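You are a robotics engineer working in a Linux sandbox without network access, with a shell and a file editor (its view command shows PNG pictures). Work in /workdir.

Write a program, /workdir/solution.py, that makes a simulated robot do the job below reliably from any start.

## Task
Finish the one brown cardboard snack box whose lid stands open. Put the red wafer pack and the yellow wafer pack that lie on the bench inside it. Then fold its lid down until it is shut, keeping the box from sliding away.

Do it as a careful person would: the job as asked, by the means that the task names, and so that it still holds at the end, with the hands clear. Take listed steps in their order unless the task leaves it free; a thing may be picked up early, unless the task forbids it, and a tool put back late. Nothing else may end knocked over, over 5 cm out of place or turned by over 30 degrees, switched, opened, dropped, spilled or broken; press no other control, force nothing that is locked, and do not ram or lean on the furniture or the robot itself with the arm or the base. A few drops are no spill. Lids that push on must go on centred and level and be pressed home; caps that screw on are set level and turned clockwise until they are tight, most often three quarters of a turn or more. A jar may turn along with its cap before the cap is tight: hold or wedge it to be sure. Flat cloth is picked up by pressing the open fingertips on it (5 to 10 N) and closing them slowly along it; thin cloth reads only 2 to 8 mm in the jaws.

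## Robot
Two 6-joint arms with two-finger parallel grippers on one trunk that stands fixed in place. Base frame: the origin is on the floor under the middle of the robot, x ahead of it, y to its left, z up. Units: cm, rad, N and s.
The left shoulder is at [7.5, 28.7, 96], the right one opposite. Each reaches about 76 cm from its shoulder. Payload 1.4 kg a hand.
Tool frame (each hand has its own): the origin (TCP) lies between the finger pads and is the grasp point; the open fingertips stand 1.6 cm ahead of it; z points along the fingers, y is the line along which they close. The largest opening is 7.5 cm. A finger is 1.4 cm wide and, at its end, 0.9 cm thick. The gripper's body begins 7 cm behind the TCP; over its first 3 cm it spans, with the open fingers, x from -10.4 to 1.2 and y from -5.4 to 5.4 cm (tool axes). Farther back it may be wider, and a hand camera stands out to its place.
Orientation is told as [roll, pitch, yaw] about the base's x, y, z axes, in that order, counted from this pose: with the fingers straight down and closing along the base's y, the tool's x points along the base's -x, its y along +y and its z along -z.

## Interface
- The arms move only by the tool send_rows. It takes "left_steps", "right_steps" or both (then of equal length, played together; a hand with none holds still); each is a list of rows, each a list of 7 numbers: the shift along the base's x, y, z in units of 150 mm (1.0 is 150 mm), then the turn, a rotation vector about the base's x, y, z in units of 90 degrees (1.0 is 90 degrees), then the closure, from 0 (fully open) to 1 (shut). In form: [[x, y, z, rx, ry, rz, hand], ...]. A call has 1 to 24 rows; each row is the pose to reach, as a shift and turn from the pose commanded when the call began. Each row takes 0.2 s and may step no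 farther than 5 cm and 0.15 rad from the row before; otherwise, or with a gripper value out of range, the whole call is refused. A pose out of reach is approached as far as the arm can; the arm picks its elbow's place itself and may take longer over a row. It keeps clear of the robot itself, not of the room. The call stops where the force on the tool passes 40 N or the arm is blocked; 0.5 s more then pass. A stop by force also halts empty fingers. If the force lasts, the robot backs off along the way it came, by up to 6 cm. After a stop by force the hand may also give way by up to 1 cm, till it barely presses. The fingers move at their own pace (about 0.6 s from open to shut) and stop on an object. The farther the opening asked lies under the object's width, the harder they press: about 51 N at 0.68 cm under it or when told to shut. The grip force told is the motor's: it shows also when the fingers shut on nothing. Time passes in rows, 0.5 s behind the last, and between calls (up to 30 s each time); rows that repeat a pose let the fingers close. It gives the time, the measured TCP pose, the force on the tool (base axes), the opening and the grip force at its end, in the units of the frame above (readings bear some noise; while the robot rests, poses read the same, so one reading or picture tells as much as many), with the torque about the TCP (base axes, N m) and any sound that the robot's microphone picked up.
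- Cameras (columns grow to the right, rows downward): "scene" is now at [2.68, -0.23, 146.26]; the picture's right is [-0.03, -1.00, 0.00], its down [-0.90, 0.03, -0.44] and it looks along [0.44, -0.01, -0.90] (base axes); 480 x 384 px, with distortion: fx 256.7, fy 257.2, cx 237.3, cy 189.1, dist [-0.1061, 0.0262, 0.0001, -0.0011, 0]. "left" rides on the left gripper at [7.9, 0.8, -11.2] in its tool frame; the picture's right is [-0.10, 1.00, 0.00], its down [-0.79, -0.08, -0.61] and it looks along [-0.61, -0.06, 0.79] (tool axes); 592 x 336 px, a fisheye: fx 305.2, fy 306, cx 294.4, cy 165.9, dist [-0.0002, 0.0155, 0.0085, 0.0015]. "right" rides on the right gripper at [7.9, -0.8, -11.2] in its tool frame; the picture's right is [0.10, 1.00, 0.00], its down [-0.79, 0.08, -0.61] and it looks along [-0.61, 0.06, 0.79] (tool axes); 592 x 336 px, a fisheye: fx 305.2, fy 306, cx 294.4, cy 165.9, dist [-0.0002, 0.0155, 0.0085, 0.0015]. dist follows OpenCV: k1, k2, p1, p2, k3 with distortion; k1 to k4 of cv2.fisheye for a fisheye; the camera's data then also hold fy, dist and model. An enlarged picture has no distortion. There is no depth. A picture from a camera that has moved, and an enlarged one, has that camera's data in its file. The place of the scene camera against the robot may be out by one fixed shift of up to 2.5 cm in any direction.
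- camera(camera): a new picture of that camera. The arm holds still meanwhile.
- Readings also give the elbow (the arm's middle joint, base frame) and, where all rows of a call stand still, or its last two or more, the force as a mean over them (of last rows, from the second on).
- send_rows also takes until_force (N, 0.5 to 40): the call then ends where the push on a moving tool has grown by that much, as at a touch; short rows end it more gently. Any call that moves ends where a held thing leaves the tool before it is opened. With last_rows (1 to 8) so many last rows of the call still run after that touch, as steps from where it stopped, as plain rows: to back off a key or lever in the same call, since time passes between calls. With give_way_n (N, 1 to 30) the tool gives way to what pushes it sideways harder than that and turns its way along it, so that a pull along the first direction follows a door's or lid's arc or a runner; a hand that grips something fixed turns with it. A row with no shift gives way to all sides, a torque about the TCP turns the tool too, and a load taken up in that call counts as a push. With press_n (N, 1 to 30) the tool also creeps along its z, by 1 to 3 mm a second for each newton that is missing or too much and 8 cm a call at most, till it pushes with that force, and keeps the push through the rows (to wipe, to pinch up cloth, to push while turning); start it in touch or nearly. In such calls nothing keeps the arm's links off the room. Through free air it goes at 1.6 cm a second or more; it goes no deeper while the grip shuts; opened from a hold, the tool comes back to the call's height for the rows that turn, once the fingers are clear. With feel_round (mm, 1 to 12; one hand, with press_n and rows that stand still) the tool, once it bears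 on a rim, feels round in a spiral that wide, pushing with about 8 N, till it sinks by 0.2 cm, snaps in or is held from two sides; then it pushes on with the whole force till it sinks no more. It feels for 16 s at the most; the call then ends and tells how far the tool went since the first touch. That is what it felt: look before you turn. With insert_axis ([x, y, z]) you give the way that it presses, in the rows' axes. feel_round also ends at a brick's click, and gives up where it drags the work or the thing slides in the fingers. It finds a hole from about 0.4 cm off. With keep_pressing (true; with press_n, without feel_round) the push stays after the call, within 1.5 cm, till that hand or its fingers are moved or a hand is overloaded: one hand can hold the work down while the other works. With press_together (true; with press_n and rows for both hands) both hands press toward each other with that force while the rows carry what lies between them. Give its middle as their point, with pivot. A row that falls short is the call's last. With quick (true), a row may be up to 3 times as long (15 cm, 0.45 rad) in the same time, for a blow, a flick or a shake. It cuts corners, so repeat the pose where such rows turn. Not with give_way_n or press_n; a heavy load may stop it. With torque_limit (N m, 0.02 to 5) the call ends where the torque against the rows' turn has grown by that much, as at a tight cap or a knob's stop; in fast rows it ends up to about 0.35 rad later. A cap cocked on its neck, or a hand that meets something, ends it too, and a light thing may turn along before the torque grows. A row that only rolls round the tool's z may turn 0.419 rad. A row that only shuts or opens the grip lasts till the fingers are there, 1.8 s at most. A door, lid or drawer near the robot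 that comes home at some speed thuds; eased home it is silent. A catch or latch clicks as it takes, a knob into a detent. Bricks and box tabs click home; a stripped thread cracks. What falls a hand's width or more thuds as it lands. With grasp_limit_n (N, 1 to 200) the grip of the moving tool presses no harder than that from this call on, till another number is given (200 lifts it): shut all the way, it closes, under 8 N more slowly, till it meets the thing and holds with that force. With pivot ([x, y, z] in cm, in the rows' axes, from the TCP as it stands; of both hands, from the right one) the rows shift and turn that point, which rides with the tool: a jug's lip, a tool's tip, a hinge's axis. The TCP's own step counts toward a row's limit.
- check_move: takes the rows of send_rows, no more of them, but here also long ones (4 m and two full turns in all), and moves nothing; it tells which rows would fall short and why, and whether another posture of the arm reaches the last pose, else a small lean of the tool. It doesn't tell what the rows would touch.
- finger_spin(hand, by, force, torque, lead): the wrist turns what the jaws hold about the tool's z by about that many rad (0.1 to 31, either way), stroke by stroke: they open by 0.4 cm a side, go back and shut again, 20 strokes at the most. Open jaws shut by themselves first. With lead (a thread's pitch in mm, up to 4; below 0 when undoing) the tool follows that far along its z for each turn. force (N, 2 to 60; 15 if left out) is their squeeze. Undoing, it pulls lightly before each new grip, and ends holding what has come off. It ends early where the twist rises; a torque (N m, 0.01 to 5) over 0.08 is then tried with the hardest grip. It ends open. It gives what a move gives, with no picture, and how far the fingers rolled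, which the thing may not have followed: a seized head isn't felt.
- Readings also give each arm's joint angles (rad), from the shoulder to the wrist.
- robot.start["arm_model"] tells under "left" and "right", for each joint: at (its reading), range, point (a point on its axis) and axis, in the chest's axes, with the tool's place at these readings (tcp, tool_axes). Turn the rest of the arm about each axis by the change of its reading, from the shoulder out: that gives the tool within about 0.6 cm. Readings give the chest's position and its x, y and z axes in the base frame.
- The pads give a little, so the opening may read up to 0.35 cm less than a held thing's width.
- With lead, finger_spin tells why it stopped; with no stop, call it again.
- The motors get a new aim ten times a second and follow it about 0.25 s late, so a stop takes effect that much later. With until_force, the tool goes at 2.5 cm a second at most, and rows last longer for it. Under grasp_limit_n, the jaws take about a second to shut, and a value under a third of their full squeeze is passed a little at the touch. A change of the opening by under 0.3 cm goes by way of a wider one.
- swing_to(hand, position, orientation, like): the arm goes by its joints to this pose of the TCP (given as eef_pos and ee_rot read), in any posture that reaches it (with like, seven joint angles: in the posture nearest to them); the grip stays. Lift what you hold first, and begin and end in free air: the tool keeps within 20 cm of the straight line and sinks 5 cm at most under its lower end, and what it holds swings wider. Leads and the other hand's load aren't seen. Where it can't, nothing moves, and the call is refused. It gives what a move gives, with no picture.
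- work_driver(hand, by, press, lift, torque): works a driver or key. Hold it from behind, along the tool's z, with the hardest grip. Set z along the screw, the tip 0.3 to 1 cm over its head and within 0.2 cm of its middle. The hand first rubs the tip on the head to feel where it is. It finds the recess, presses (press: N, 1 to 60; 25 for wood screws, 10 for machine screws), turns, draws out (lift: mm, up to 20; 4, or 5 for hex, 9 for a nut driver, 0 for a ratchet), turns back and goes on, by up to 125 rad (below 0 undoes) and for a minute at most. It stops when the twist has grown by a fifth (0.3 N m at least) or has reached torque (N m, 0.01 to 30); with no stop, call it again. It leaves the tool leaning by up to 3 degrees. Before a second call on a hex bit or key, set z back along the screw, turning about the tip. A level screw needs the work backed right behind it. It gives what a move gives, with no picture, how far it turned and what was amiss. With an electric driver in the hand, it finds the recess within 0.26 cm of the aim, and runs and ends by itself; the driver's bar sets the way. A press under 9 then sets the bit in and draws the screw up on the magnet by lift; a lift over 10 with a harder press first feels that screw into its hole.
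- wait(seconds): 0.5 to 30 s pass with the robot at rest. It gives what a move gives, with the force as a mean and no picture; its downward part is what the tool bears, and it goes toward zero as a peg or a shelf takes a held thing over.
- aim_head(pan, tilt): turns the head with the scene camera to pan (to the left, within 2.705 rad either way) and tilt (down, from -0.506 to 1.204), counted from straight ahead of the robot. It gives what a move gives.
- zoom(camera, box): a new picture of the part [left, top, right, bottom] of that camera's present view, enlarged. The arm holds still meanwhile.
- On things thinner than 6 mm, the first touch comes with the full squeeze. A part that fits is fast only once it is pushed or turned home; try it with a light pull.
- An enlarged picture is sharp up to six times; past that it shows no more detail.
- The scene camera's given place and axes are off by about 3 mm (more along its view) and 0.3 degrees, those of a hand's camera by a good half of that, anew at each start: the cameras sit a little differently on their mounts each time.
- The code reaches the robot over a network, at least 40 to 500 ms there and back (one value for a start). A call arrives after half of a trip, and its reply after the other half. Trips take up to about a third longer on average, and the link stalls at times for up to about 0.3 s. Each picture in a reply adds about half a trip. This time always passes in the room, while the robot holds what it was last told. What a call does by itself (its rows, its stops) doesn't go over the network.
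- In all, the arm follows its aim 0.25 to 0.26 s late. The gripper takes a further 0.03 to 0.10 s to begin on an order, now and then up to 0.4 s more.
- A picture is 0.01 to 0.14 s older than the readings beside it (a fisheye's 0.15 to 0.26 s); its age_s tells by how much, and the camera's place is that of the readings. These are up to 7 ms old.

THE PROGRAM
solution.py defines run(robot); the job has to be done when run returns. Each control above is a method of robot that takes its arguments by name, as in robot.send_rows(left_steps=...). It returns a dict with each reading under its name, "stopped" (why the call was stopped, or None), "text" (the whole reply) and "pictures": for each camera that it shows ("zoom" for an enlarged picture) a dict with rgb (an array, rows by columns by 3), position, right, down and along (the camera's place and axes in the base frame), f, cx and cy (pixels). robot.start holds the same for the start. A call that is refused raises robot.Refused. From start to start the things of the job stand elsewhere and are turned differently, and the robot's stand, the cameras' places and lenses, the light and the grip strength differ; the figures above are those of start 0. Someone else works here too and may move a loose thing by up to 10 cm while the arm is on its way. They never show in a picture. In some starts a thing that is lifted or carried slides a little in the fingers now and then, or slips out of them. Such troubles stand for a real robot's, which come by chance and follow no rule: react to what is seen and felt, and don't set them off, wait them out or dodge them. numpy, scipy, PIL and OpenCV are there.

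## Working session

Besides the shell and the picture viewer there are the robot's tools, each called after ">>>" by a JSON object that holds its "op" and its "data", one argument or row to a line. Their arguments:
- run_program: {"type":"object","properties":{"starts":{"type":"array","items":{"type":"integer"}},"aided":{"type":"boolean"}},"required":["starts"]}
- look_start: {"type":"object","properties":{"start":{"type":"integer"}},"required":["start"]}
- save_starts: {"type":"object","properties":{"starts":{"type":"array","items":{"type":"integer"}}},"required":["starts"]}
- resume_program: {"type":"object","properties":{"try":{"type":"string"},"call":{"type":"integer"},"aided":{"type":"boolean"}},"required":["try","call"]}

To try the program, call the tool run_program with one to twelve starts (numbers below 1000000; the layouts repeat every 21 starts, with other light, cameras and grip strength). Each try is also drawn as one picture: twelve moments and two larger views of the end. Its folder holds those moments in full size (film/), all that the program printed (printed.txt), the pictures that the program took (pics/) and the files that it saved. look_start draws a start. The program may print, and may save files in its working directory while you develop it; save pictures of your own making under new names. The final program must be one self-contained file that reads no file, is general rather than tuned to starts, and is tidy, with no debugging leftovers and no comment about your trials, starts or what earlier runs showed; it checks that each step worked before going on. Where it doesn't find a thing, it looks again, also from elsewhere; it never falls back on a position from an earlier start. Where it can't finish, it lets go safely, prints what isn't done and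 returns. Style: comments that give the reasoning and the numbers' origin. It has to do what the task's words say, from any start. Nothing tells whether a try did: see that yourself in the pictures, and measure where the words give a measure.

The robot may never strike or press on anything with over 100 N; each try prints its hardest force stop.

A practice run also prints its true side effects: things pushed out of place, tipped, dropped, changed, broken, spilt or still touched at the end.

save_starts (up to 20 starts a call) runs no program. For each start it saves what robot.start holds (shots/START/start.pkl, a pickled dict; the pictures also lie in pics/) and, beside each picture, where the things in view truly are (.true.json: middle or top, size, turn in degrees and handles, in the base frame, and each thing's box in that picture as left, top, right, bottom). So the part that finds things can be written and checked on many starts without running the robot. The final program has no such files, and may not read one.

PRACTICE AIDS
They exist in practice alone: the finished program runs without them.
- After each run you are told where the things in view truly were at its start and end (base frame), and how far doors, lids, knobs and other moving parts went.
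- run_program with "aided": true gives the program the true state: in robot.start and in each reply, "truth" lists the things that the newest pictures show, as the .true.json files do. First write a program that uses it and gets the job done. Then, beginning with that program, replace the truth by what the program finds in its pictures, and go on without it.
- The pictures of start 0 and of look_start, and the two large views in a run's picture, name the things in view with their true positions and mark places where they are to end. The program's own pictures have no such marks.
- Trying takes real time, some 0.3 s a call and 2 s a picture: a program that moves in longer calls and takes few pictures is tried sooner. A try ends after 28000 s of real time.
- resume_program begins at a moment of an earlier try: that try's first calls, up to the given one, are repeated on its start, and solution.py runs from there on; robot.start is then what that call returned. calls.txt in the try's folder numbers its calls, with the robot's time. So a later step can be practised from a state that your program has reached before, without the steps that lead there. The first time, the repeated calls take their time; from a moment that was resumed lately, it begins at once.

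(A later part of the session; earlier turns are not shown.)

```bash
cd /workdir; sed -n 1,330p src/c_planning.py
```

```text
# -------------------------------------------------------------------------------- planning

GRIP_OPENING = 6.2       # about 1 cm on either side of a pack
RELEASE_GAP = 0.9        # the jaws part by this much to let go: there is little room in the box
HOVER = 7.0              # a hand looks at a pack from this far back along its fingers
ENTRY = BOX_H + 2.3      # a pack comes in from this height: over the walls even if the arm sags
SAFE_FALL = 14.0         # a load that slips out from no higher than this comes to no harm
RELAY_COST = 4.0         # plans are rated in cm of drop; a second grip is worth so much
STAND = 26.0             # from this x on the hand is clear of the robot's stand, as check_move tells
SHUT_FINGERS = finger_points(0, 0.4) - TIP
SCATTER = np.random.default_rng(0).normal(0, 0.22, (150, 6))     # in rad: about 10 cm at the hand

Grasp = namedtuple("Grasp", "cost arm pose lift")
Plan = namedtuple("Plan", "cost grasp spot")
Drag = namedtuple("Drag", "cost arm touch step")
Release = namedtuple("Release", "cost pose entry landing")


class Room:
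    """What is known of the bench, in the frame of the head camera's pictures."""

    def __init__(self, box, packs):
        self.box, self.packs = box, packs
        self.bench = box.pose.p[2]

    def without(self, colour):
        return Room(self.box, {c: pack for c, pack in self.packs.items() if c != colour})

    def having(self, colour, pack):
        return Room(self.box, {**self.packs, colour: pack})

    def with_lid(self, angle):
        return Room(Box(self.box.pose, angle), self.packs)

    def in_box(self, pack):
        """Whether the pack lies between the walls and leaves the lid room to shut."""
        points = to_local(self.box.pose, to_world(pack, corners(PACK)))
        return bool((np.abs(points).max(0) < [BOX_X + 0.6, BOX_Y + 0.6, BOX_H]).all())

    def over_floor(self, pack):
        return bool((np.abs(to_local(self.box.pose, pack.p)[:2]) < [BOX_X, BOX_Y]).all())

    def height(self, pack):
        return max(to_world(pack, corners(PACK))[:, 2].min() - self.bench, 0)

    def distance(self, points):
        """From the box and the packs; the bench is left to the caller.  The lid gets a wider berth,
        since a graze from above drags it far open."""
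        return np.minimum.reduce([wall_distance(self.box, points), lid_distance(self.box, points) - 0.5]
                                 + [block_distance(lying(a), points) for a in self.packs.values()])


class Arm:
    """An arm and the errors of its readings: slack in its joints, and a shift to the room's frame."""

    def __init__(self, side):
        self.side = side
        self.shift, self.slack = np.zeros(3), np.zeros(6)

    def bent(self, pose, by):
        q = joints_for(self.side, pose)[0]
        return compose(arm_at(self.side, q + by)[0], compose(invert(arm_at(self.side, q)[0]), pose))

    def to_reading(self, pose):
        return self.bent(shifted(pose, -self.shift), -self.slack)

    def from_reading(self, pose):
        return shifted(self.bent(pose, self.slack), self.shift)

    def joints(self, pose):
        return joints_for(self.side, shifted(pose, -self.shift))[0]

    def tool(self, q):
        return shifted(arm_at(self.side, q)[0], self.shift)

    def reach(self, pose):
        """The cm of stretch to spare; 0.05 rad left in a joint counts as 1 cm."""
        q, stretch = joints_for(self.side, shifted(pose, -self.shift))
        return np.minimum(stretch, 20 * np.minimum(q - self.slack - LOWEST, HIGHEST + self.slack - q).min(-1))

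    def heading(self, point):
        return np.arctan2(point[1] - SIDE[self.side] * BASE[1], point[0] - BASE[0])

    def balls(self, pose):
        """Centres and radii of the balls that cover the arm and the hand but for its fingers."""
        _, centres, radii = arm_at(self.side, self.joints(pose))
        return (np.concatenate([to_world(pose, PALM[:, :3]), centres + self.shift], -2),
                np.concatenate([PALM[:, 3], radii]))

    def outline(self, pose, width):
        """The same with a few balls more for the fingers: to keep the two arms apart."""
        centres, radii = self.balls(pose)
        fingers = np.array([(x, s * (width / 2 + 0.5), z) for s in (-1, 1)
                            for x, z in ((0, 0.5), (-1.3, -2), (-1, -5), (-4, -4.5), (-7.5, -5.8))])
        return (np.concatenate([centres, to_world(pose, fingers)], -2),
                np.concatenate([radii, np.full(len(fingers), 1.9)]))

    def clearance(self, room, pose, width, held=None):
        """How far the arm and its load are from the things.  Fingers and load may near the bench."""
        points = finger_points(width)
        if held is not None:
            points = np.concatenate([points, block_points(held)])
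        centres, radii = self.balls(pose)
        rest = np.minimum(room.distance(centres), centres[..., 2] - room.bench) - radii
        return np.minimum(room.distance(to_world(pose, points)).min(-1), rest.min(-1))


def block_points(block):
    """Points along a block's top and bottom, so close that a pack on edge cannot pass between them."""
    along, across, up = grid(np.linspace(-1, 1, 11), (-1, 0, 1), (-1, 1))
    return to_world(block.pose, np.column_stack([along, across, up]) * block.half)


def low_points(width, held=None):
    """The points of the tool that can come nearest to the bench: fingertips and load."""
    tips = np.array([(x, s * (width / 2 + t), TIP[2])
                     for x in FINGER[-1, 1:3] for s in (-1, 1) for t in (0, FINGER[-1, 3])])
    return tips if held is None else np.concatenate([tips, to_world(held.pose, corners(held.half))])


def gap_between(a, b):
    """The least distance between two sets of balls, of which the first may be a stack."""
    apart = np.linalg.norm(a[0][..., :, None, :] - b[0], axis=-1) - a[1][:, None] - b[1]
    return apart.min((-2, -1))


def short_of(value, wanted):
    return np.maximum(wanted - value, 0)


def strain(reach):
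    """The cost of having little reach to spare; under 1 cm the outstretched arm may wobble."""
    return 0.4 * short_of(reach, 2.0) + 2 * short_of(reach, 1.5)


def backed(pose, by):
    return shifted(pose, -by * pose.R[..., 2])


def seat_after(grasp, pack):
    """The pack's pose in the tool's frame, once the jaws have centred it and swung it along them."""
    length, across = pack.R[:, 0], grasp.R[:, 1]
    swing = -np.arctan(length @ across / (np.cross(Z, length) @ across))
    local = compose(invert(grasp), Pose(pack.p, turn(Z, swing) @ pack.R))
    return Pose(local.p * [1, 0, 1], local.R)


def gripped(seat):
    """A held pack as a block with its y across the jaws and its z on the side of the palm."""
    across = 1 + np.abs(seat.R[1, 1:]).argmax()
    x, z = seat.R[:, 0], seat.R[:, 3 - across]
    z = z * np.sign(z @ (WRIST - 8 * X))
    return Block(Pose(seat.p, np.column_stack([x, np.cross(z, x), z])), PACK[[0, across, 3 - across]])


def way_out(room, block, steps):
    """The least room that a block has on its way, past the little that it may have at its start."""
    points = block_points(block)
    owed = short_of(room.distance(points).min(), 0.8)
    return np.minimum.reduce([room.distance(points + t * steps[:, None]).min(-1) + owed for t in (0.33, 0.67, 1)])


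def grasps(arm, room, colour):
    """Grips across the pack's width, cheapest first.

    Pitching the hand along the pack costs the grip nothing, up to 44 degrees, where the camera
    nears the bench.  Rolling or skewing it worsens the grip and is only done to gain reach or room:
    at 15 degrees of roll the upper fingertip still meets the pack's side.
    """
    block, others = lying(room.packs[colour]), room.without(colour)
    flip, pitch, roll, skew, offset = grid((0, 180), (0, 10, 20, 28, 36, 44), (-15, -10, -5, 0, 5, 10, 15),
                                           (-28, -14, 0, 14, 28), (0, -1.5, 1.5, -3, 3))
    heading = np.arctan2(-block.pose.R[0, 1], block.pose.R[1, 1])
    R = turn(Z, heading + rad(flip + skew)) @ turn(X, rad(roll)) @ turn(Y, -rad(pitch)) @ DOWN
    # The pads' middle, 0.8 cm behind the tips, goes over the pack, the lowest tip 0.35 cm over its
    # underside.
    middle = block.pose.p + np.outer(offset * np.cos(rad(flip)), block.pose.R[:, 0])
    p = middle - 0.5 * apply(R, TIP)
    p[:, 2] += middle[:, 2] - block.half[2] + 0.35 - to_world(Pose(p, R), low_points(GRIP_OPENING))[..., 2].min(-1)
    reach = np.minimum(arm.reach(Pose(p, R)), arm.reach(backed(Pose(p, R), HOVER)))
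    cost = (roll / 8) ** 2 + (skew / 12) ** 2 + 0.15 * offset**2 + 0.5 * short_of(44, pitch + 4) / 4
    index = np.flatnonzero(reach > 0.7)
    if not len(index):
        return []
    poses, reach = take(Pose(p, R), index), reach[index]
    # The way down must be free, and so must the jaws' way as they shut, lest they take a wall along.
    clear = np.minimum.reduce([arm.clearance(others, backed(poses, t * HOVER), GRIP_OPENING) for t in (0, 0.5, 1)]
                              + [arm.clearance(others, poses, width) for width in np.arange(2 * block.half[1], 6, 1.1)])
    # The pack goes up, or back along the fingers, which spares the arm's reach, or between the two.
    steps = [5.0 * unit(share * Z - (1 - share) * poses.R[..., 2]) for share in (1, 0.5, 0)]
    costs = []
    for step in steps:
        lifted = shifted(poses, step)
        spare = np.minimum(reach, arm.reach(lifted))
        room_left = np.minimum.reduce([clear, arm.clearance(others, lifted, GRIP_OPENING), way_out(others, block, step)])
        costs.append(np.where((spare > 0.7) & (room_left > 0.2),
                              cost[index] + strain(spare) + 1.5 * short_of(room_left, 1.5), np.inf))
    lift, cost = np.argmin(costs, 0), np.min(costs, 0)
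    return [Grasp(cost[k], arm, take(poses, k), steps[lift[k]][k]) for k in np.argsort(cost) if cost[k] < np.inf]


def box_landings(room, half, side_costs):
    """Places in the box for a pack, as arrays of x, y, yaw, cost.

    Two packs fit side by side either way round.  The first is to leave room for the second;
    side_costs tells what each of its four places makes the second one cost.  Where the hand cannot
    get there, one pack goes on top of the other: 4 cm of the box's 6.4.
    """
    spots = [(x, s * y, 0) for s in (-1, 1) for y in (2.1, 2.5, 2.9) for x in (-0.8, 0, 0.8)]
    spots += [(s * x, 0, 90) for s in (-1, 1) for x in (2.2, 2.7, 3.2, 3.7)]
    spots += [(0, y, 0) for y in (-1.4, 0, 1.4)] + [(x, 0, 90) for x in (-1.4, 0, 1.4)]
    spots += [(0, 0, yaw) for yaw in (-45, -20, 20, 45)]
    x, y, yaw = np.array(spots, float).T
    cost = 0.1 * np.abs(x) * (yaw == 0)
    inside = [pack for pack in room.packs.values() if room.in_box(pack)]
    if inside:
        landed = compose(room.box.pose, Pose(np.column_stack([x, y, 0 * x + FLOOR + 1]), turn(Z, rad(yaw))))
        outline = to_world(landed, block_points(Block(Pose(0 * Z, np.eye(3)), half * [1, 1, 0])))
        gap = block_distance(lying(inside[0]), outline).min(-1)
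        cost += np.where(gap < 0.1, 3.0, short_of(gap, 0.7))
    else:
        left = np.where(yaw == 0, ROOM_Y + np.abs(y), ROOM_X + np.abs(x)) - half[1]
        beside = (left > 5.3) & np.isin(yaw, (0, 90)) & (np.hypot(x, y) > 2)
        side = np.where(yaw == 0, y > 0, 2 + (x > 0))
        cost += np.where(beside, short_of(left, 6.6) + np.asarray(side_costs)[side], 6.0)
    return x, y, rad(yaw), cost


def best_release(arm, room, held, frame, landings, bound=np.inf):
    """The pose from which the held pack drops least into one of the landings, or None.

    The pack may be let go tilted: it then flops about its lowest corner.  It is raised until the
    hand has room.
    """
    x, y, yaw, cost = landings
    k, flip, pitch, roll = grid(np.arange(len(x)), (0, np.pi), (-48, -33, -20, -10, 0, 10, 20, 33, 48),
                                np.arange(-32, 33, 8))
    flat = frame.R @ turn(Z, yaw[k] + flip)
    R = flat @ turn(Y, rad(pitch)) @ turn(X, rad(roll))
    lowest = held.half * np.column_stack([np.sign(pitch), -np.sign(roll), -np.ones(len(k))])
    middle = to_world(frame, np.column_stack([x[k], y[k], 0 * x[k]])) + apply(flat - R, lowest) * [1, 1, 0]
    poses = compose(Pose(middle, R), invert(held.pose))
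    width = 2 * held.half[1] + RELEASE_GAP
    rise = frame.p[2] + FLOOR + 0.2 - to_world(poses, low_points(width, held))[..., 2].min(-1)
    poses = shifted(poses, rise[:, None] * Z)
    cost = cost[k] + rise - held.half[2] + 0.5 * (pitch / 15) ** 2 + 0.8 * (roll / 25) ** 2
    entries = shifted(poses, ENTRY * Z)
    reach = np.minimum(arm.reach(poses), arm.reach(entries))
    cost = np.where(reach > 0.7, cost + strain(reach), np.inf)
    # Heights and poses are tried in the order of their cost before the clearance is known, until
    # none can beat the best.
    heights = np.arange(0, BOX_H - 1, 0.5)
    costs = cost[:, None] + heights + 0.5 * short_of(2.5, heights)
    order = np.argsort(costs, axis=None)
    best = None
    for first in range(0, min(len(order), 6000), 150):
        i, h = np.unravel_index(order[first:first + 150], costs.shape)
        if not costs[i[0], h[0]] < bound:
            break
        raised = shifted(take(poses, i), heights[h, None] * Z)
        clear = arm.clearance(room, raised, width, held)
        for j in np.flatnonzero(clear > 0.3):
            if costs[i[j], h[j]] + 2.5 * short_of(clear[j], 0.8) < bound:
                pose, entry = take(raised, j), take(entries, i[j])
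                way = Pose(np.linspace(pose.p, entry.p, 6), np.tile(pose.R, (6, 1, 1)))
                least = arm.clearance(room, way, width, held).min()
                total = costs[i[j], h[j]] + 2.5 * short_of(least, 0.8)
                if least > 0.3 and total < bound:
                    spot = k[i[j]]
                    bound, best = total, Release(total, pose, entry, (x[spot], y[spot], yaw[spot]))
    return best


def release_in_box(arm, room, held, side_costs=(0, 0, 0, 0), bound=np.inf):
    return best_release(arm, room, held, room.box.pose, box_landings(room, held.half, side_costs), bound)


def direct_plan(arms, room, colour, side_costs=(0, 0, 0, 0), bound=np.inf):
    """The cheapest way to take a pack into the box with one grip, or None."""
    best, tried = None, set()
    for grasp in sorted((g for arm in arms for g in grasps(arm, room, colour)), key=lambda g: g.cost):
        held = gripped(seat_after(grasp.pose, room.packs[colour]))
        along, swing, roll = held.pose.p @ held.pose.R[:, 0], held.pose.R[2, 0], held.pose.R[1, 2]
        kind = grasp.arm.side, round(along / 1.5), round(np.arcsin(swing) / 0.15), round(roll / 0.2)
        if grasp.cost < bound and kind not in tried:    # grips that hold the pack alike end alike
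            tried.add(kind)
            release = release_in_box(grasp.arm, room.without(colour), held, side_costs, bound - grasp.cost)
            if release:
                bound = grasp.cost + release.cost
                best = Plan(bound, grasp, None)
    return best


def ideal_grips(arms, room):
    """For each arm, the pack as it is held in a plain, fully pitched grip, a little behind its middle."""
    R = turn(Y, -rad(44)) @ DOWN
    grasp = Pose(np.array([-1.5, 0, 0.1]), R)
    return [(arm, gripped(seat_after(grasp, Pose(0 * Z, np.eye(3))))) for arm in arms]


def costs_of_sides(arms, room, colour):
    """What the other pack will cost to put in, for each of the four sides that this one may take."""
    second = [c for c, pack in room.packs.items() if c != colour and not room.in_box(pack)]
    if not second:
        return np.zeros(4)
    able = [arm for arm in arms if grasps(arm, room, second[0])] or arms
    costs = []
    for x, y, yaw in ((0, -2.7, 0), (0, 2.7, 0), (-3.4, 0, 90), (3.4, 0, 90)):
        first = compose(room.box.pose, Pose(np.array([x, y, FLOOR + PACK[2]]), turn(Z, rad(yaw))))
        later, cost = room.without(second[0]).having(colour, first), 8.0
        for arm, held in ideal_grips(able, later):
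            release = release_in_box(arm, later, held, bound=cost)
            cost = release.cost if release else cost
        costs.append(cost)
    return np.array(costs) - min(costs)


def spot_landings(yaws):
    return np.zeros(len(yaws)), np.zeros(len(yaws)), np.asarray(yaws, float), np.zeros(len(yaws))


def relay_plan(arms, room, colour, spots, side_costs, bound=np.inf):
    """The cheapest way to move a pack to one of the spots, from which one grip takes it in, or None."""
    pack, others, best = room.packs[colour], room.without(colour), None
    k, skew = grid(np.arange(len(spots)), rad([0, -20, 20, -40, 40]))
    firsts = [grasp for arm in arms for grasp in grasps(arm, room, colour)[:6]]
    for second, ideal in ideal_grips(arms, others):
        release = release_in_box(second, others, ideal, side_costs, bound - RELAY_COST)
```

```bash
cd /workdir; sed -n 330,620p src/c_planning.py
```

```text
        release = release_in_box(second, others, ideal, side_costs, bound - RELAY_COST)
        if not release or not len(k):
            continue
        laid = Pose(spots[k] + PACK[2] * Z, turn(Z, second.heading(spots[k].T) + skew))
        regrasp = compose(laid, invert(ideal.pose))
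        costs = (RELAY_COST + release.cost + np.abs(skew) + 0.03 * np.linalg.norm(laid.p - pack.p, axis=1)
                 + 3 * short_of(second.reach(regrasp), 3) + short_of(second.clearance(others, regrasp, GRIP_OPENING), 3))
        for grasp in firsts:
            first, held = grasp.arm, gripped(seat_after(grasp.pose, pack))
            for flip in (0, np.pi):
                put = compose(Pose(laid.p, laid.R @ turn(Z, flip)), invert(held.pose))
                reach = np.minimum(first.reach(put), first.reach(shifted(put, ENTRY * Z)))
                totals = costs + 0.5 * grasp.cost + 3 * short_of(reach, 2)
                for i in np.argsort(totals)[:8]:
                    if totals[i] < bound and reach[i] > 1 and first.clearance(others, take(put, i), FULL_OPENING, held) > 2:
                        bound, best = totals[i], Plan(totals[i], grasp, Pose(spots[k[i]], laid.R[i]))
    return best


def grip_plan(arms, room, colour, spots, side_costs):
    plan = direct_plan(arms, room, colour, side_costs)
    return relay_plan(arms, room, colour, spots, side_costs, plan.cost if plan else np.inf) or plan


def tool_turns(arm, point):
    """Many orientations for a hand that works near the point, and what their oddness costs."""
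    swing, pitch, spin = grid(np.arange(-90, 91, 15), np.arange(10, 81, 10), np.arange(-100, 101, 25))
    R = turn(Z, arm.heading(point) + rad(swing)) @ turn(Y, -rad(pitch))
    R = R @ turn(Z, rad(spin - swing * np.cos(rad(pitch)))) @ DOWN
    return R, 0.5 * (spin / 90) ** 2 + 0.5 * (swing / 80) ** 2


def over(touch):
    return shifted(backed(touch, 3.0), Z)


def drag_plan(arms, room, colour, surface):
    """How shut fingertips, pressed on a pack, best slide it to where it can be gripped, or None."""
    pack, others = room.packs[colour], room.without(colour)
    if room.over_floor(pack) or room.height(pack) > 1:  # the box would go along, or tip
        return None
    block = lying(pack)
    heading, length = grid(rad(np.arange(0, 360, 20)), (5.0, 9.0))
    steps = length[:, None] * turn(Z, heading)[..., 0]
    ends = pack.p + steps
    # The pack is to end 9 cm from the box and from under its lid, and on bare bench.
    costs = 0.1 * length + 0.5 * short_of(others.distance(ends[:, None] + np.outer((0, 8, 15), Z)).min(1), 9)
    costs += 0.3 * np.linalg.norm(ends[:, None] - surface.spots, axis=-1).min(1, initial=10)
    safe = surface.inside(ends) > min(3, surface.inside(pack.p))
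    best = None
    for k in sorted(np.flatnonzero(safe & (way_out(others, block, steps) > 0.5)), key=lambda k: costs[k]):
        if best and best.cost < costs[k]:
            break
        if not any(grasps(arm, others.having(colour, shifted(pack, steps[k])), colour) for arm in arms):
            continue
        for arm, along in itertools.product(arms, (0, -2.8, 2.8)):
            top = to_world(block.pose, np.array([along, 0, block.half[2]]))[0]
            turns, oddness = tool_turns(arm, top)
            touches = Pose(top - apply(turns, TIP), turns)
            way = [shifted(pose, t * steps[k]) for pose in (touches, over(touches)) for t in (0, 0.5, 1)]
            reach = np.minimum.reduce([arm.reach(poses) for poses in way])
            tips_first = (SHUT_FINGERS @ turns[:, 2].T).min(0) > -0.6
            index = np.flatnonzero((reach > 0.7) & tips_first)
            if len(index):
                clear = np.minimum.reduce([arm.clearance(others, take(poses, index), 0) for poses in way])
                totals = np.where(clear > 0.5, costs[k] + 0.2 * abs(along) + oddness[index] + short_of(clear, 2)
                                  + short_of(reach[index], 2) + turns[index, 2, 2] + 1, np.inf)
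                if totals.min() < (best.cost if best else np.inf):
                    best = Drag(totals.min(), arm, take(touches, index[totals.argmin()]), steps[k])
    return best


def box_looks(arm, room, margin):
    """Poses from which the hand's camera sees the box and as much of its floor as may be, best
    first and well apart.  The fingers leave the view free up to 25 degrees off the tool's z, and a
    lid nearer than 15 cm would fill it."""
    target = room.box.pose.p + 5 * Z
    swing, pitch, spin, off, distance = grid((-25, 0, 25), (0, 12, 24, 36, 48), (-80, -40, 0, 40, 80),
                                             (8, 16), (26, 31, 36))
    R = turn(Z, arm.heading(target) + rad(swing)) @ turn(Y, -rad(pitch)) @ turn(Z, rad(spin)) @ DOWN
    eyes = target - distance[:, None] * apply(R @ turn(Y, -rad(off)), Z)
    poses = Pose(eyes - apply(R, CAMERA), R)
    index = np.flatnonzero(arm.reach(poses) > 2)
    index = index[arm.clearance(room, take(poses, index), FULL_OPENING) > margin]
    floor = np.column_stack(grid(np.linspace(-5.5, 5.5, 6), np.linspace(-4.5, 4.5, 6), [2.0]))
    faces = box_shape(room.box.lid).faces
    costs = [4 * hidden(to_local(room.box.pose, eyes[k]), floor, faces).mean() + distance[k] / 15
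             + short_of(lid_distance(room.box, eyes[k]), 15) / 5
             + abs(spin[k]) / 100 + abs(swing[k]) / 80 + abs(off[k] - 16) / 40 for k in index]
    chosen = []
    for k in index[np.argsort(costs)]:
        if len(chosen) < 3 and all(np.linalg.norm(eyes[k] - eyes[j]) > 7 for j in chosen):
            chosen.append(k)
    return [take(poses, k) for k in chosen]


def route(arm, room, surface, goal, width, held, other, margin):
    """Joint angles at the corners of a short way from the arm's pose to the goal, or None.

    The corners are chosen among places round both ends and postures scattered between them.
    Between corners the joints turn evenly, which stays within reach.  other: the other arm's balls.
    """
    def places_round(pose):
        level = [0 * Z, *(6 * turn(Z, arm.heading(pose.p) + rad(np.arange(0, 360, 45)))[..., 0])]
        steps = [step + up * Z for step in level + [-2.3 * level[1]] for up in (0, 5, 10, 16, 23)]
        steps += [-back * pose.R[:, 2] for back in (4, 9)]
        poses = Pose(pose.p + np.array(steps), np.tile(pose.R, (len(steps), 1, 1)))
        return arm.joints(take(poses, (arm.reach(poses) > 0.3) | (np.arange(len(steps)) == 0)))

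    def room_at(poses):
        """The clearance, with 1 cm more asked over the bench, for what else lies there."""
        height = to_world(poses, low_points(width, held))[..., 2].min(-1) - room.bench
        return np.minimum.reduce([arm.clearance(room, poses, width, held), height - 1,
                                  gap_between(arm.outline(poses, width), other) - 1])

    def load_at(poses):
        return to_world(poses, held.pose.p)[:, 0]

    def tolls(poses):
        """Near an end that is itself tight, the clearance has only to grow.  A load may slip, so it
        had better stay low, and either 4 cm within the bench or as far as it is at an end."""
        clear, apart = room_at(poses), np.linalg.norm(poses.p[:, None] - ends.p, axis=-1)
        lack = short_of(clear, np.minimum(margin, (end_room + 0.2 * apart).min(1)))
        toll = 40 * lack * (1 + lack)
        if held:
            load = load_at(poses)
            out = short_of(surface.inside(load), min(4, surface.inside(load_at(ends)).min() - 0.5))
            toll += 15 * out * (1 + out) + 5 * short_of(room.bench + SAFE_FALL, load[:, 2])
        return np.where(clear < min(0.5, end_room.min() - 0.3), np.inf, toll)

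    first, last = places_round(arm.pose), places_round(goal)[::-1]
    ends = arm.tool(np.array([first[0], last[-1]]))
    end_room = room_at(ends)
    poses = arm.tool(np.linspace(first[0], last[-1], len(SCATTER)) + SCATTER)
    if held:                                            # more places, with the load low round the box
        ring = room.box.pose.p + (13 + 12 * np.abs(SCATTER[:, :1])) * turn(Z, 20 * SCATTER[:, 1])[..., 0]
        low = shifted(poses, ring + (ENTRY + 3 + 8 * SCATTER[:, 2:3]) * Z - load_at(poses))
        poses = Pose(*map(np.concatenate, zip(poses, low)))
    q = arm.joints(take(poses, (arm.reach(poses) > 1) & (poses.p[:, 0] > STAND)))
    q = np.concatenate([first, q, last])
    places = arm.tool(q)
    lengths = np.maximum(np.linalg.norm(places.p[:, None] - places.p, axis=-1), 12 * np.abs(q[:, None] - q).max(-1))
    # A corner counts as 4 cm, and a load is kept low.
    heights = load_at(places)[:, 2] - room.bench if held else np.zeros(len(q))
    costs, at_corners = 4 + lengths * (1 + 0.02 * (heights[:, None] + heights)), tolls(places)
    known, checked = costs + np.maximum(at_corners[:, None], at_corners), set()
    # The cheapest way by what is known is checked, until one turns out as good as it seemed.  Where
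    # one does not, the middles of all legs from its corners are checked too.
    best, bound = None, np.inf
    while len(checked) < 3000:
        hoped, previous = dijkstra(known, indices=0, return_predecessors=True)
        if not 1.15 * hoped[-1] < bound:
            break
        way = [len(q) - 1]
        while way[0]:
            way.insert(0, previous[way[0]])
        for a, b in set(zip(way, way[1:])) - checked:
            checked |= {(a, b), (b, a)}
            between = arm.tool(np.linspace(q[a], q[b], 2 + int(lengths[a, b] / 1.8)))
            known[a, b] = known[b, a] = costs[a, b] + tolls(between).max()
        if known[way[:-1], way[1:]].sum() < bound:
            best, bound = q[way], known[way[:-1], way[1:]].sum()
        for a in set(way) - checked if 1.15 * hoped[-1] < bound else ():
            checked.add(a)
            known[a] = known[:, a] = np.maximum(known[a], costs[a] + tolls(arm.tool((q[a] + q) / 2)))
    return best


Closing = namedtuple("Closing", "cost pusher R touch angles holder stop leave")

# The lid is pushed to from behind with shut fingers.  Places for their tips, along the hinge and
# away from it: well out for leverage, but about 2 cm inside the edges.  Those at the sides serve a lid
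# that leans away from the robot, which a hand can only hook from the side.
TOUCHES = [(0, 9.4)] + [(s * x, r) for x, r in ((2.5, 9.4), (4.7, 9.2), (4.7, 7.0), (5.3, 5.5)) for s in (-1, 1)]


def push_poses(box, R, touch, angles):
    """Tool poses that hold the lid at these angles, and the slant of the touch at each.

    Where the tips cannot lie on the lid, the fingers' side bears on its edge and pushes askew.
    """
    lid = compose(box.pose, lid_frame(angles))
    x, y, z = np.moveaxis(SHUT_FINGERS @ (R.T @ lid.R), -1, 0)
    beyond = np.maximum(np.abs(x + touch[0]) - LID_X, touch[1] - y - LID_LENGTH)
    rise, more = (np.where(beyond < grown, -z, 0).max(-1) for grown in (0, 1))
    tips = np.column_stack([touch[0] + 0 * rise, -touch[1] + 0 * rise, rise])
    return Pose(lid.p + apply(lid.R, tips) - R @ TIP, np.tile(R, (len(angles), 1, 1))), np.arctan(more - rise)


def way_behind(box, first, slant):
    """The two poses by which the fingers get to the first push: back along them, and off the touch."""
    normal, along = compose(box.pose, lid_frame(box.lid)).R[:, 2], first.R[:, 2]
    outward = unit(normal * (along @ normal) - along + 1e-9)
    behind = shifted(first, 1.8 * (np.cos(slant) * normal + np.sin(slant) * outward))
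    return backed(behind, 5.0), behind


def pushes(arm, room, angles):
    """The best ways for an arm to push the lid through the angles, as (cost, R, touch, poses)."""
    turns, oddness = tool_turns(arm, room.box.pose.p)
    lid, options = compose(room.box.pose, lid_frame(angles[[0, -1]])), []
    for touch in TOUCHES:
        # The last push had better go down the fingers than across them.
        costs = oddness + 0.2 * abs(touch[0]) + 0.3 * (9.4 - touch[1]) + 2 * short_of(-turns[:, 2, 2], 0.75)
        first, last = (Pose(tip - apply(turns, TIP), turns)
                       for tip in to_world(lid, np.array([[touch[0], -touch[1], 1.5]]))[:, 0])
        for k in np.flatnonzero(np.minimum(arm.reach(first), arm.reach(last)) > 0.5):
            slant = np.degrees(push_poses(room.box, turns[k], touch, angles[:1])[1][0])
            # With friction at about 0.5, a push more than 63 degrees askew would jam.
            if slant < 58:
                options.append((costs[k] + (short_of(20, slant) / 20) ** 2, turns[k], touch))
    chosen = []
    for cost, R, touch in sorted(options, key=lambda option: option[0]):
        poses, slants = push_poses(room.box, R, touch, angles)
        before = stack(way_behind(room.box, take(poses, 0), slants[0]))
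        reach = min(arm.reach(poses).min(), arm.reach(before).min())
        if reach > 0.5 and arm.clearance(room, before, 0).min() > 0.4:
            centres, radii = arm.balls(poses)
            clear = min((np.minimum(room.with_lid(angle).distance(at), at[:, 2] - room.bench) - radii).min()
                        for angle, at in zip(angles, centres))
            if clear > 0.5:
                chosen.append((cost + short_of(clear, 2) + short_of(reach, 2), R, touch, poses))
                if len(chosen) == 40:
                    break
    return chosen


def before_stop(box, stop):
    return shifted(stop, 2.0 * (Z - stop.R[..., 2] - box.pose.R[:, 1]))


def stops(arm, room, angles):
    """Poses with shut fingers against the middle of the front wall, as (cost, pose, at how many of
    the angles the lid is clear of the hand)."""
    box, fingers = room.box, finger_points(0)
    turns, oddness = tool_turns(arm, box.pose.p - BOX_Y * box.pose.R[:, 1])
    seen = (fingers - TIP) @ np.swapaxes(turns, -1, -2) @ box.pose.R
    # The tips stand 2 cm high: over anything flat on the bench and under the lid's flap.
    ahead = np.where(seen[..., 2] < BOX_H - 2, seen[..., 1], 0).max(1)
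    tips = np.column_stack([0 * ahead, -BOX_Y - ahead, 2 + 0 * ahead])
    poses = Pose(to_world(box.pose, tips) - apply(turns, TIP), turns)
    reach = np.minimum(arm.reach(poses), arm.reach(before_stop(box, poses)))
    costs = oddness + short_of(reach, 2) + ahead
    chosen = []
    for k in sorted(np.flatnonzero(reach > 0.5), key=lambda k: costs[k]):
        pose = take(poses, k)
        (centres, radii), points = arm.balls(pose), to_world(pose, fingers)
        clear = (np.minimum(room.distance(centres), centres[:, 2] - room.bench) - radii).min()
        if clear > 1.2 and points[:, 2].min() > room.bench + 1.2:
            free = [min(lid_distance(lid, points).min(), (lid_distance(lid, centres) - radii).min()) > 0.9
                    for lid in (Box(box.pose, angle) for angle in angles)]
            chosen.append((costs[k] + short_of(clear, 3), pose, (free + [False]).index(False)))
            if len(chosen) == 60:
                break
    return chosen


def closing_plan(arms, room, end):
    """Which hand pushes the lid to the angle end and how, and how the other stops the box, or None.

    The push drives the box forward while the lid is upright and hardly at all under 50 degrees.
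    The holder stays as long as there is room for it: up to the angle with the index leave.
    """
    angles = np.linspace(room.box.lid, end, 2 + int((room.box.lid - end) / rad(9)))
    best = None
    for pusher, holder in (arms, arms[::-1]):
        ways = pushes(pusher, room, angles)
        holds = [(*stop, holder.outline(stop[1], 0)) for stop in stops(holder, room, angles)] if ways else []
        for cost, R, touch, poses in ways:
            options = [Closing(cost + 2 + np.degrees(angles[0]) / 5, pusher, R, touch, angles, None, None, 0)]
            sweep = pusher.outline(poses, 0)
            for more, stop, count, balls in holds:
                if best is None or cost + more < best.cost:
                    leave = ((gap_between(sweep, balls) > 2.5)[:count].tolist() + [False]).index(False) - 1
                    if leave > 0:
                        left = np.degrees(angles[leave] - end)
                        options.append(Closing(cost + more + left / 30 + short_of(50, left) / 4,
                                               pusher, R, touch, angles, holder, stop, leave))
            best = min(options + ([best] if best else []), key=lambda option: option.cost)
    return best


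def stroke_plan(arms, room, end):
    """All the way if a hand can, else to 45 degrees, from where a second stroke is easy."""
    plan = closing_plan(arms, room, end)
    return plan if plan or end or room.box.lid < rad(70) else closing_plan(arms, room, rad(45))
```

```bash
cd /workdir; sed -n 1,270p src/b_vision.py
```

```text
# ---------------------------------------------------------------------------------- vision

# Where things are sought: the stretch of bench that the arms can work on.
WORK_LOW, WORK_HIGH = np.array([32.0, -54.0]), np.array([78.0, 44.0])
BENCH_GUESS = 72.0       # only starts the search; the box's size in the picture tells the height
GOOD_FIT = 0.47          # share of a model's edges found: right fits reach 0.6, wrong ones 0.4
LIKELY_PACK, CLEAR_PACK, SURE_PACK = 0.6, 0.8, 0.95      # a pack's right fit scores 1.0 in a good view

Shape = namedtuple("Shape", "faces points tangents")
Fit = namedtuple("Fit", "score count pose")


def block_faces(half):
    """The faces at -x, +x, -y, +y, -z and +z, with their corners anticlockwise from outside."""
    return corners(half)[[[0, 1, 3, 2], [4, 6, 7, 5], [0, 4, 5, 1], [2, 3, 7, 6], [0, 2, 6, 4], [1, 5, 7, 3]]]


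def shape_of(faces, lines=(), step=0.5):
    """Faces, and points every so many cm along their edges and along further lines."""
    edges = {tuple(sorted((tuple(face[k - 1]), tuple(face[k])))) for face in faces for k in range(4)}
    points, tangents = [], []
    for a, b in np.array(sorted(edges) + list(lines)):
        count = int(np.linalg.norm(b - a) / step)
        points.append(a + np.outer((np.arange(count) + 0.5) / count, b - a))
        tangents.append(np.tile(unit(b - a), (count, 1)))
    return Shape(faces, np.concatenate(points), np.concatenate(tangents))


def lid_faces(angle):
    """The lid's top, its front flap and its two side flaps."""
    half = np.array([LID_X, LID_LENGTH / 2, FLAP / 2])
    return to_world(lid_frame(angle), block_faces(half)[[0, 1, 2, 5]] - half * [0, 1, 1])


def box_shape(lid):
    tray = block_faces(np.array([BOX_X, BOX_Y, BOX_H / 2]))[:5] + BOX_H / 2 * Z
    return shape_of(np.concatenate([tray, lid_faces(lid)]))


def face_patches(faces, step):
    """The middles of small patches that tile the faces, and their normals times their areas."""
    middles, normals = [], []
    for corner, a, _, b in faces:
        counts = [max(2, round(np.linalg.norm(end - corner) / step)) for end in (a, b)]
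        s, t = grid(*[(np.arange(n) + 0.5) / n for n in counts])
        middles.append(corner + np.outer(s, a - corner) + np.outer(t, b - corner))
        normals.append(np.tile(np.cross(a - corner, b - corner) / len(s), (len(s), 1)))
    return np.concatenate(middles), np.concatenate(normals)


PACK_SHAPE = shape_of(block_faces(PACK), [[(s * PACK[0], STRIPE, PACK[2]) for s in (-1, 1)]], 0.3)
PACK_PATCHES = face_patches(PACK_SHAPE.faces, 0.5)
SHAKES = np.random.default_rng(0).normal(size=(10, 6))
WALL_POINTS = face_patches(box_shape(0).faces[:4], 1.0)[0] * [ROOM_X / BOX_X, ROOM_Y / BOX_Y, 1]


def hidden(eye, points, faces):
    """Which of the points lie behind one of the faces."""
    corner, a, b = faces[:, 0], faces[:, 1] - faces[:, 0], faces[:, 3] - faces[:, 0]
    normals, rays = np.cross(a, b), points - eye
    t = ((corner - eye) * normals).sum(1) / (rays @ normals.T + 1e-9)
    hits = eye + t[..., None] * rays[:, None] - corner
    within = [np.abs((hits * e).sum(-1) / (e * e).sum(-1) - 0.5) < 0.5 for e in (a, b)]
    nearer = (t > 0) & ((1 - t) * np.linalg.norm(rays, axis=1)[:, None] > 0.02)
    return (nearer & within[0] & within[1]).any(1)


def camera_of(picture):
    axes = np.column_stack([picture[name] for name in ("right", "down", "along")])
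    return Pose(np.asarray(picture["position"], float), rot(rotvec(axes)))


class View:
    """An enlarged (so undistorted) picture, taken by a camera with the given pose in the room."""

    def __init__(self, picture, camera):
        self.camera, self.f = camera, picture["f"]
        self.centre = np.array([picture["cx"], picture["cy"]])
        # Logarithms make contrast and colour independent of the light; the 12 tames dark grain.
        logs = np.log(cv2.GaussianBlur(picture["rgb"].astype(np.float32), (0, 0), 0.9) + 12)
        hues = logs[..., :2] - logs[..., 1:]
        grey = hues[np.linalg.norm(hues, axis=2) < 0.15]       # the bench tells the colour cast
        self.redness, self.yellowness = np.moveaxis(hues - (np.median(grey, 0) if len(grey) else 0), 2, 0)
        self.tones = np.dstack([logs.mean(2), 1.5 * self.redness, 1.5 * self.yellowness])
        self.free = np.pad(np.ones(np.subtract(logs.shape[:2], 8), bool), 4)
        self.depth = np.full(self.free.shape, np.inf, np.float32)      # how far each pixel sees

    def project(self, points):
        local = to_local(self.camera, points)
        return self.centre + self.f * local[..., :2] / np.maximum(local[..., 2:], 0.5)

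    def on_level(self, pixel, height):
        ray = self.camera.R @ np.append((pixel - self.centre) / self.f, 1)
        return self.camera.p + ray * (height - self.camera.p[2]) / min(ray[2], -1e-3)

    def index(self, pixels):
        """Rows and columns; pixels outside the picture fall on its border, which is never free."""
        columns, rows = np.moveaxis(np.rint(pixels).astype(int), -1, 0)
        return rows.clip(0, self.free.shape[0] - 1), columns.clip(0, self.free.shape[1] - 1)

    def without(self, solids):
        """The view less what some convex solids, each given by its corners, cover."""
        covered = np.zeros(self.free.shape, np.uint8)
        for solid in solids:
            if to_local(self.camera, solid)[:, 2].max() > 0.5:
                cv2.fillConvexPoly(covered, cv2.convexHull(np.rint(self.project(solid)).astype(np.int32)), 1)
        view = copy.copy(self)
        view.free = self.free & (cv2.dilate(covered, np.ones((7, 7), np.uint8)) == 0)
        return view

    def behind(self, faces):
        """The view with some faces, 3 pixels wider for the doubt in their place, hiding what is beyond."""
        rows, columns = np.indices(self.free.shape)
        rays = np.dstack([(np.dstack([columns, rows]) - self.centre) / self.f, np.ones(rows.shape)])
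        view = copy.copy(self)
        for face in faces:
            local = to_local(self.camera, face)
            normal = np.cross(local[1] - local[0], local[3] - local[0])
            depth = (local[0] @ normal / (rays @ normal + 1e-9)).clip(local[:, 2].min(), local[:, 2].max())
            view.depth = np.where(self.without([face]).free, view.depth, np.minimum(view.depth, depth + 0.5))
        return view

    def shows(self, points):
        index, depth = self.index(self.project(points)), to_local(self.camera, points)[..., 2]
        return self.free[index] & (depth > 2) & (depth < self.depth[index])

    def coloured(self, colour):
        """The limits lie between the (redness, yellowness) measured on the red pack (1.0, -0.3), the
        yellow one (0.2, 1.0), the orange mat (0.5, 0.5) and card (0.12 to 0.25, 0.16 to 0.45).  Print
        and glare pale a pack toward (0, 0); pale pixels count where they join strong ones."""
        r, y = self.redness, self.yellowness
        if colour == "card":
            return self.free & (r > 0.04) & (r < 0.37) & (y > 0.06) & (y < 0.65)
        pale, strong = {"red": ((r > 0.17) & (y < 0.3 * r) & (y < 0.1), r > 0.35),
                        "yellow": ((y > 0.2) & (r > -0.1) & (r < 0.4 * np.minimum(y, 1)), y > 0.5 + r)}[colour]
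        labels = cv2.connectedComponents((self.free & pale).astype(np.uint8), connectivity=4)[1]
        return np.isin(labels, labels[self.free & pale & strong])

    def edge_maps(self):
        """For each of eight directions, how clear an edge across it runs near each pixel."""
        dx, dy = cv2.Sobel(self.tones, -1, 1, 0) / 8, cv2.Sobel(self.tones, -1, 0, 1) / 8
        maps = []
        for c, s in ((np.cos(a), np.sin(a)) for a in np.arange(8) * np.pi / 8):
            slope = np.linalg.norm(dx * c + dy * s, axis=2) - np.linalg.norm(dy * c - dx * s, axis=2)
            strength = edge_strength(slope).astype(np.float32)
            maps.append(cv2.GaussianBlur(cv2.dilate(strength, np.ones((3, 3))), (0, 0), 2.0))
        return np.dstack(maps)

    def edges_in_sight(self, shape, pose):
        """The model's edge points that the picture can show, their pixels and normals there."""
        points = to_world(pose, shape.points)
        pixels = self.project(points)
        along = unit(self.project(points + 0.05 * shape.tangents @ pose.R.T) - pixels + 1e-9)
        seen = self.shows(points) & ~hidden(to_local(pose, self.camera.p), shape.points, shape.faces)
        return points[seen], pixels[seen], (along[:, ::-1] * [-1, 1])[seen]

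    def edge_scores(self, shape, pose, shifts):
        """How well the model's edges lie on edges of the picture after each of some small shifts."""
        points, _, normals = self.edges_in_sight(shape, pose)
        direction = np.rint(np.arctan2(normals[:, 1], normals[:, 0]) * 8 / np.pi).astype(int) % 8
        index = self.index(self.project(points + shifts[:, None]))
        return (self.edge_maps[(*index, direction)] * self.free[index]).sum(1) / max(len(points), 20)

    def nearest_edges(self, pixels, normals, reach):
        """How many pixels along each normal the likeliest edge lies, and its strength."""
        steps = np.arange(-reach - 1.5, reach + 1.6, 0.5)
        spots = (pixels[:, None, None] + steps[:, None, None] * normals[:, None, None]
                 + np.linspace(-3, 3, 5)[:, None] * (normals[:, ::-1] * [1, -1])[:, None, None])
        tones = cv2.remap(self.tones, spots.reshape(len(pixels), -1, 2).astype(np.float32), None,
                          cv2.INTER_LINEAR, borderMode=cv2.BORDER_REPLICATE).reshape(*spots.shape[:3], 3)
        # A true edge has the same slope on five neighbouring normals; grain and print have not.
        slopes = tones[:, 2:] - tones[:, :-2]
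        mean = slopes.mean(2)
        slope = (np.linalg.norm(mean, axis=-1)
                 - 0.5 * np.linalg.norm(slopes - mean[:, :, None], axis=-1).mean(2))
        before, here, after = slope[:, :-2], slope[:, 1:-1], slope[:, 2:]
        strength = edge_strength(here) * ((here >= after) & (here > before))
        offset = steps[2:-2] + np.clip(0.25 * (after - before) / np.maximum(2 * here - after - before, 1e-6),
                                       -0.25, 0.25)
        best = np.arange(len(pixels)), (strength * np.exp(-0.5 * (offset / reach) ** 2)).argmax(1)
        return offset[best], strength[best]


def edge_strength(slope):
    """From 0 to 1; half at 2.5 % a pixel, the faint step between two faces of card."""
    slope = np.maximum(slope, 0)
    return slope / (slope + 0.025)


def fit_edges(view, shape, pose, spread, reaches, expected=None, pivot=None):
    """Move a model until its edges lie on those of the picture, sought ever fewer pixels away.

    spread: how far its shifts and its turns (about the pivot) are thought to stray from expected.
    """
    expected = expected or pose
    pivot = to_local(expected, expected.p if pivot is None else pivot)
    doubt = np.diag(np.asarray(spread, float) ** -2)
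    for reach in reaches:
        points, pixels, normals = view.edges_in_sight(shape, pose)
        if len(points) < 20:
            return Fit(0.0, len(points), pose)
        offsets, strength = view.nearest_edges(pixels, normals, reach)
        centre = to_world(pose, pivot)[0]
        by_shift = np.column_stack([((view.project(points + 0.01 * e) - pixels) * normals).sum(1) / 0.01
                                    for e in (X, Y, Z)])
        rates = np.hstack([by_shift, np.cross(points - centre, by_shift)])
        strayed = np.append(centre - to_world(expected, pivot)[0], rotvec(pose.R @ expected.R.T))
        step = np.zeros(6)
        for _ in range(4):                              # least squares that discount outliers
            weights = (strength / (1 + ((offsets - rates @ step) / (0.35 * reach)) ** 2) / (0.5 * reach)) ** 2
            step = np.linalg.solve((rates.T * weights) @ rates + doubt,
                                   (rates.T * weights) @ offsets - doubt @ strayed)
        R = rot(step[3:]) @ pose.R
        pose = Pose(centre + step[:3] - R @ pivot, R)
    return Fit(np.mean(strength * np.exp(-0.5 * (offsets - rates @ step) ** 2)), len(points), pose)


def best_fit(fits):
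    """A fit to few edge points is discounted: they are easily matched by chance."""
    return max(fits, key=lambda fit: fit.score * fit.count / (fit.count + 30))


def fit_nearby(view, shape, expected, span, spread, pivot=None):
    """Fit a model that may lie up to span cm across the line of sight from where it is expected, and
    half as far along it.  A fit draws in from 1 cm and 0.04 rad off, which spaces the first guesses."""
    ray = expected.p + 5 * Z - view.camera.p
    across = unit(np.cross(ray, view.camera.R[:, 1]))
    steps = np.linspace(-span, span, min(33, 1 + 2 * int(span * view.f / np.linalg.norm(ray) / 3 + 1)))
    a, b = grid(steps, steps)
    shifts = np.outer(a, across) + np.outer(b, np.cross(unit(ray), across))
    twists = [t for t in itertools.product((0, -0.055, 0.055), repeat=3) if np.count_nonzero(t) in (0, 2)]
    guesses = []
    for depth, twist in itertools.product(np.arange(-(span // 3), span // 3 + 1), twists if spread[3] > 0.04 else twists[:1]):
        pose = Pose(expected.p + 2 * depth * unit(ray), rot(twist) @ expected.R)
        scores = view.edge_scores(shape, pose, shifts).reshape(len(steps), -1)
        peaks = np.flatnonzero(scores >= maximum_filter(scores, 5))
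        guesses += [(scores.flat[k], shifted(pose, shifts[k])) for k in peaks]
    guesses.sort(key=lambda guess: -guess[0])
    return best_fit([fit_edges(view, shape, pose, spread, (16, 12, 10, 7, 5, 3, 3, 2, 2), expected, pivot)
                     for _, pose in guesses[:int(2 * span)]])


# How a thing may stray as the head camera sees it: it stands level, and the camera's axes are good
# to 0.3 degrees.  The bench's height is open until the box is found.
BOX_SPREAD = (3, 3, 5, 0.006, 0.006, 0.2)


def work_places(step, bench):
    """Places a step apart on the stretch of bench where things are sought."""
    return np.column_stack(grid(*[np.arange(low, high - step / 2, step) for low, high in zip(WORK_LOW, WORK_HIGH)], [bench]))


def search_box(view, lid, bench):
    """The likeliest pose of a box with its lid at this angle, anywhere on the bench, or None."""
    shape, card = box_shape(lid), view.coloured("card") | view.coloured("red") | view.coloured("yellow")
    skin = face_patches(shape.faces, 3.0)[0]

    def on_card(poses):
        return card[view.index(view.project(to_world(poses, skin)))].mean(-1)

    places = work_places(1, bench)
    places = places[card[view.index(view.project(places + BOX_H / 2 * Z))]]
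    guesses = []
    for R in turn(Z, rad(np.arange(0, 360, 10))):
        # Other card lies about too, so the edges decide among the places that are all on card.
        # Within 8 cm the same edges are in sight.
        fitting = places[on_card(Pose(places, R)) > 0.85]
```

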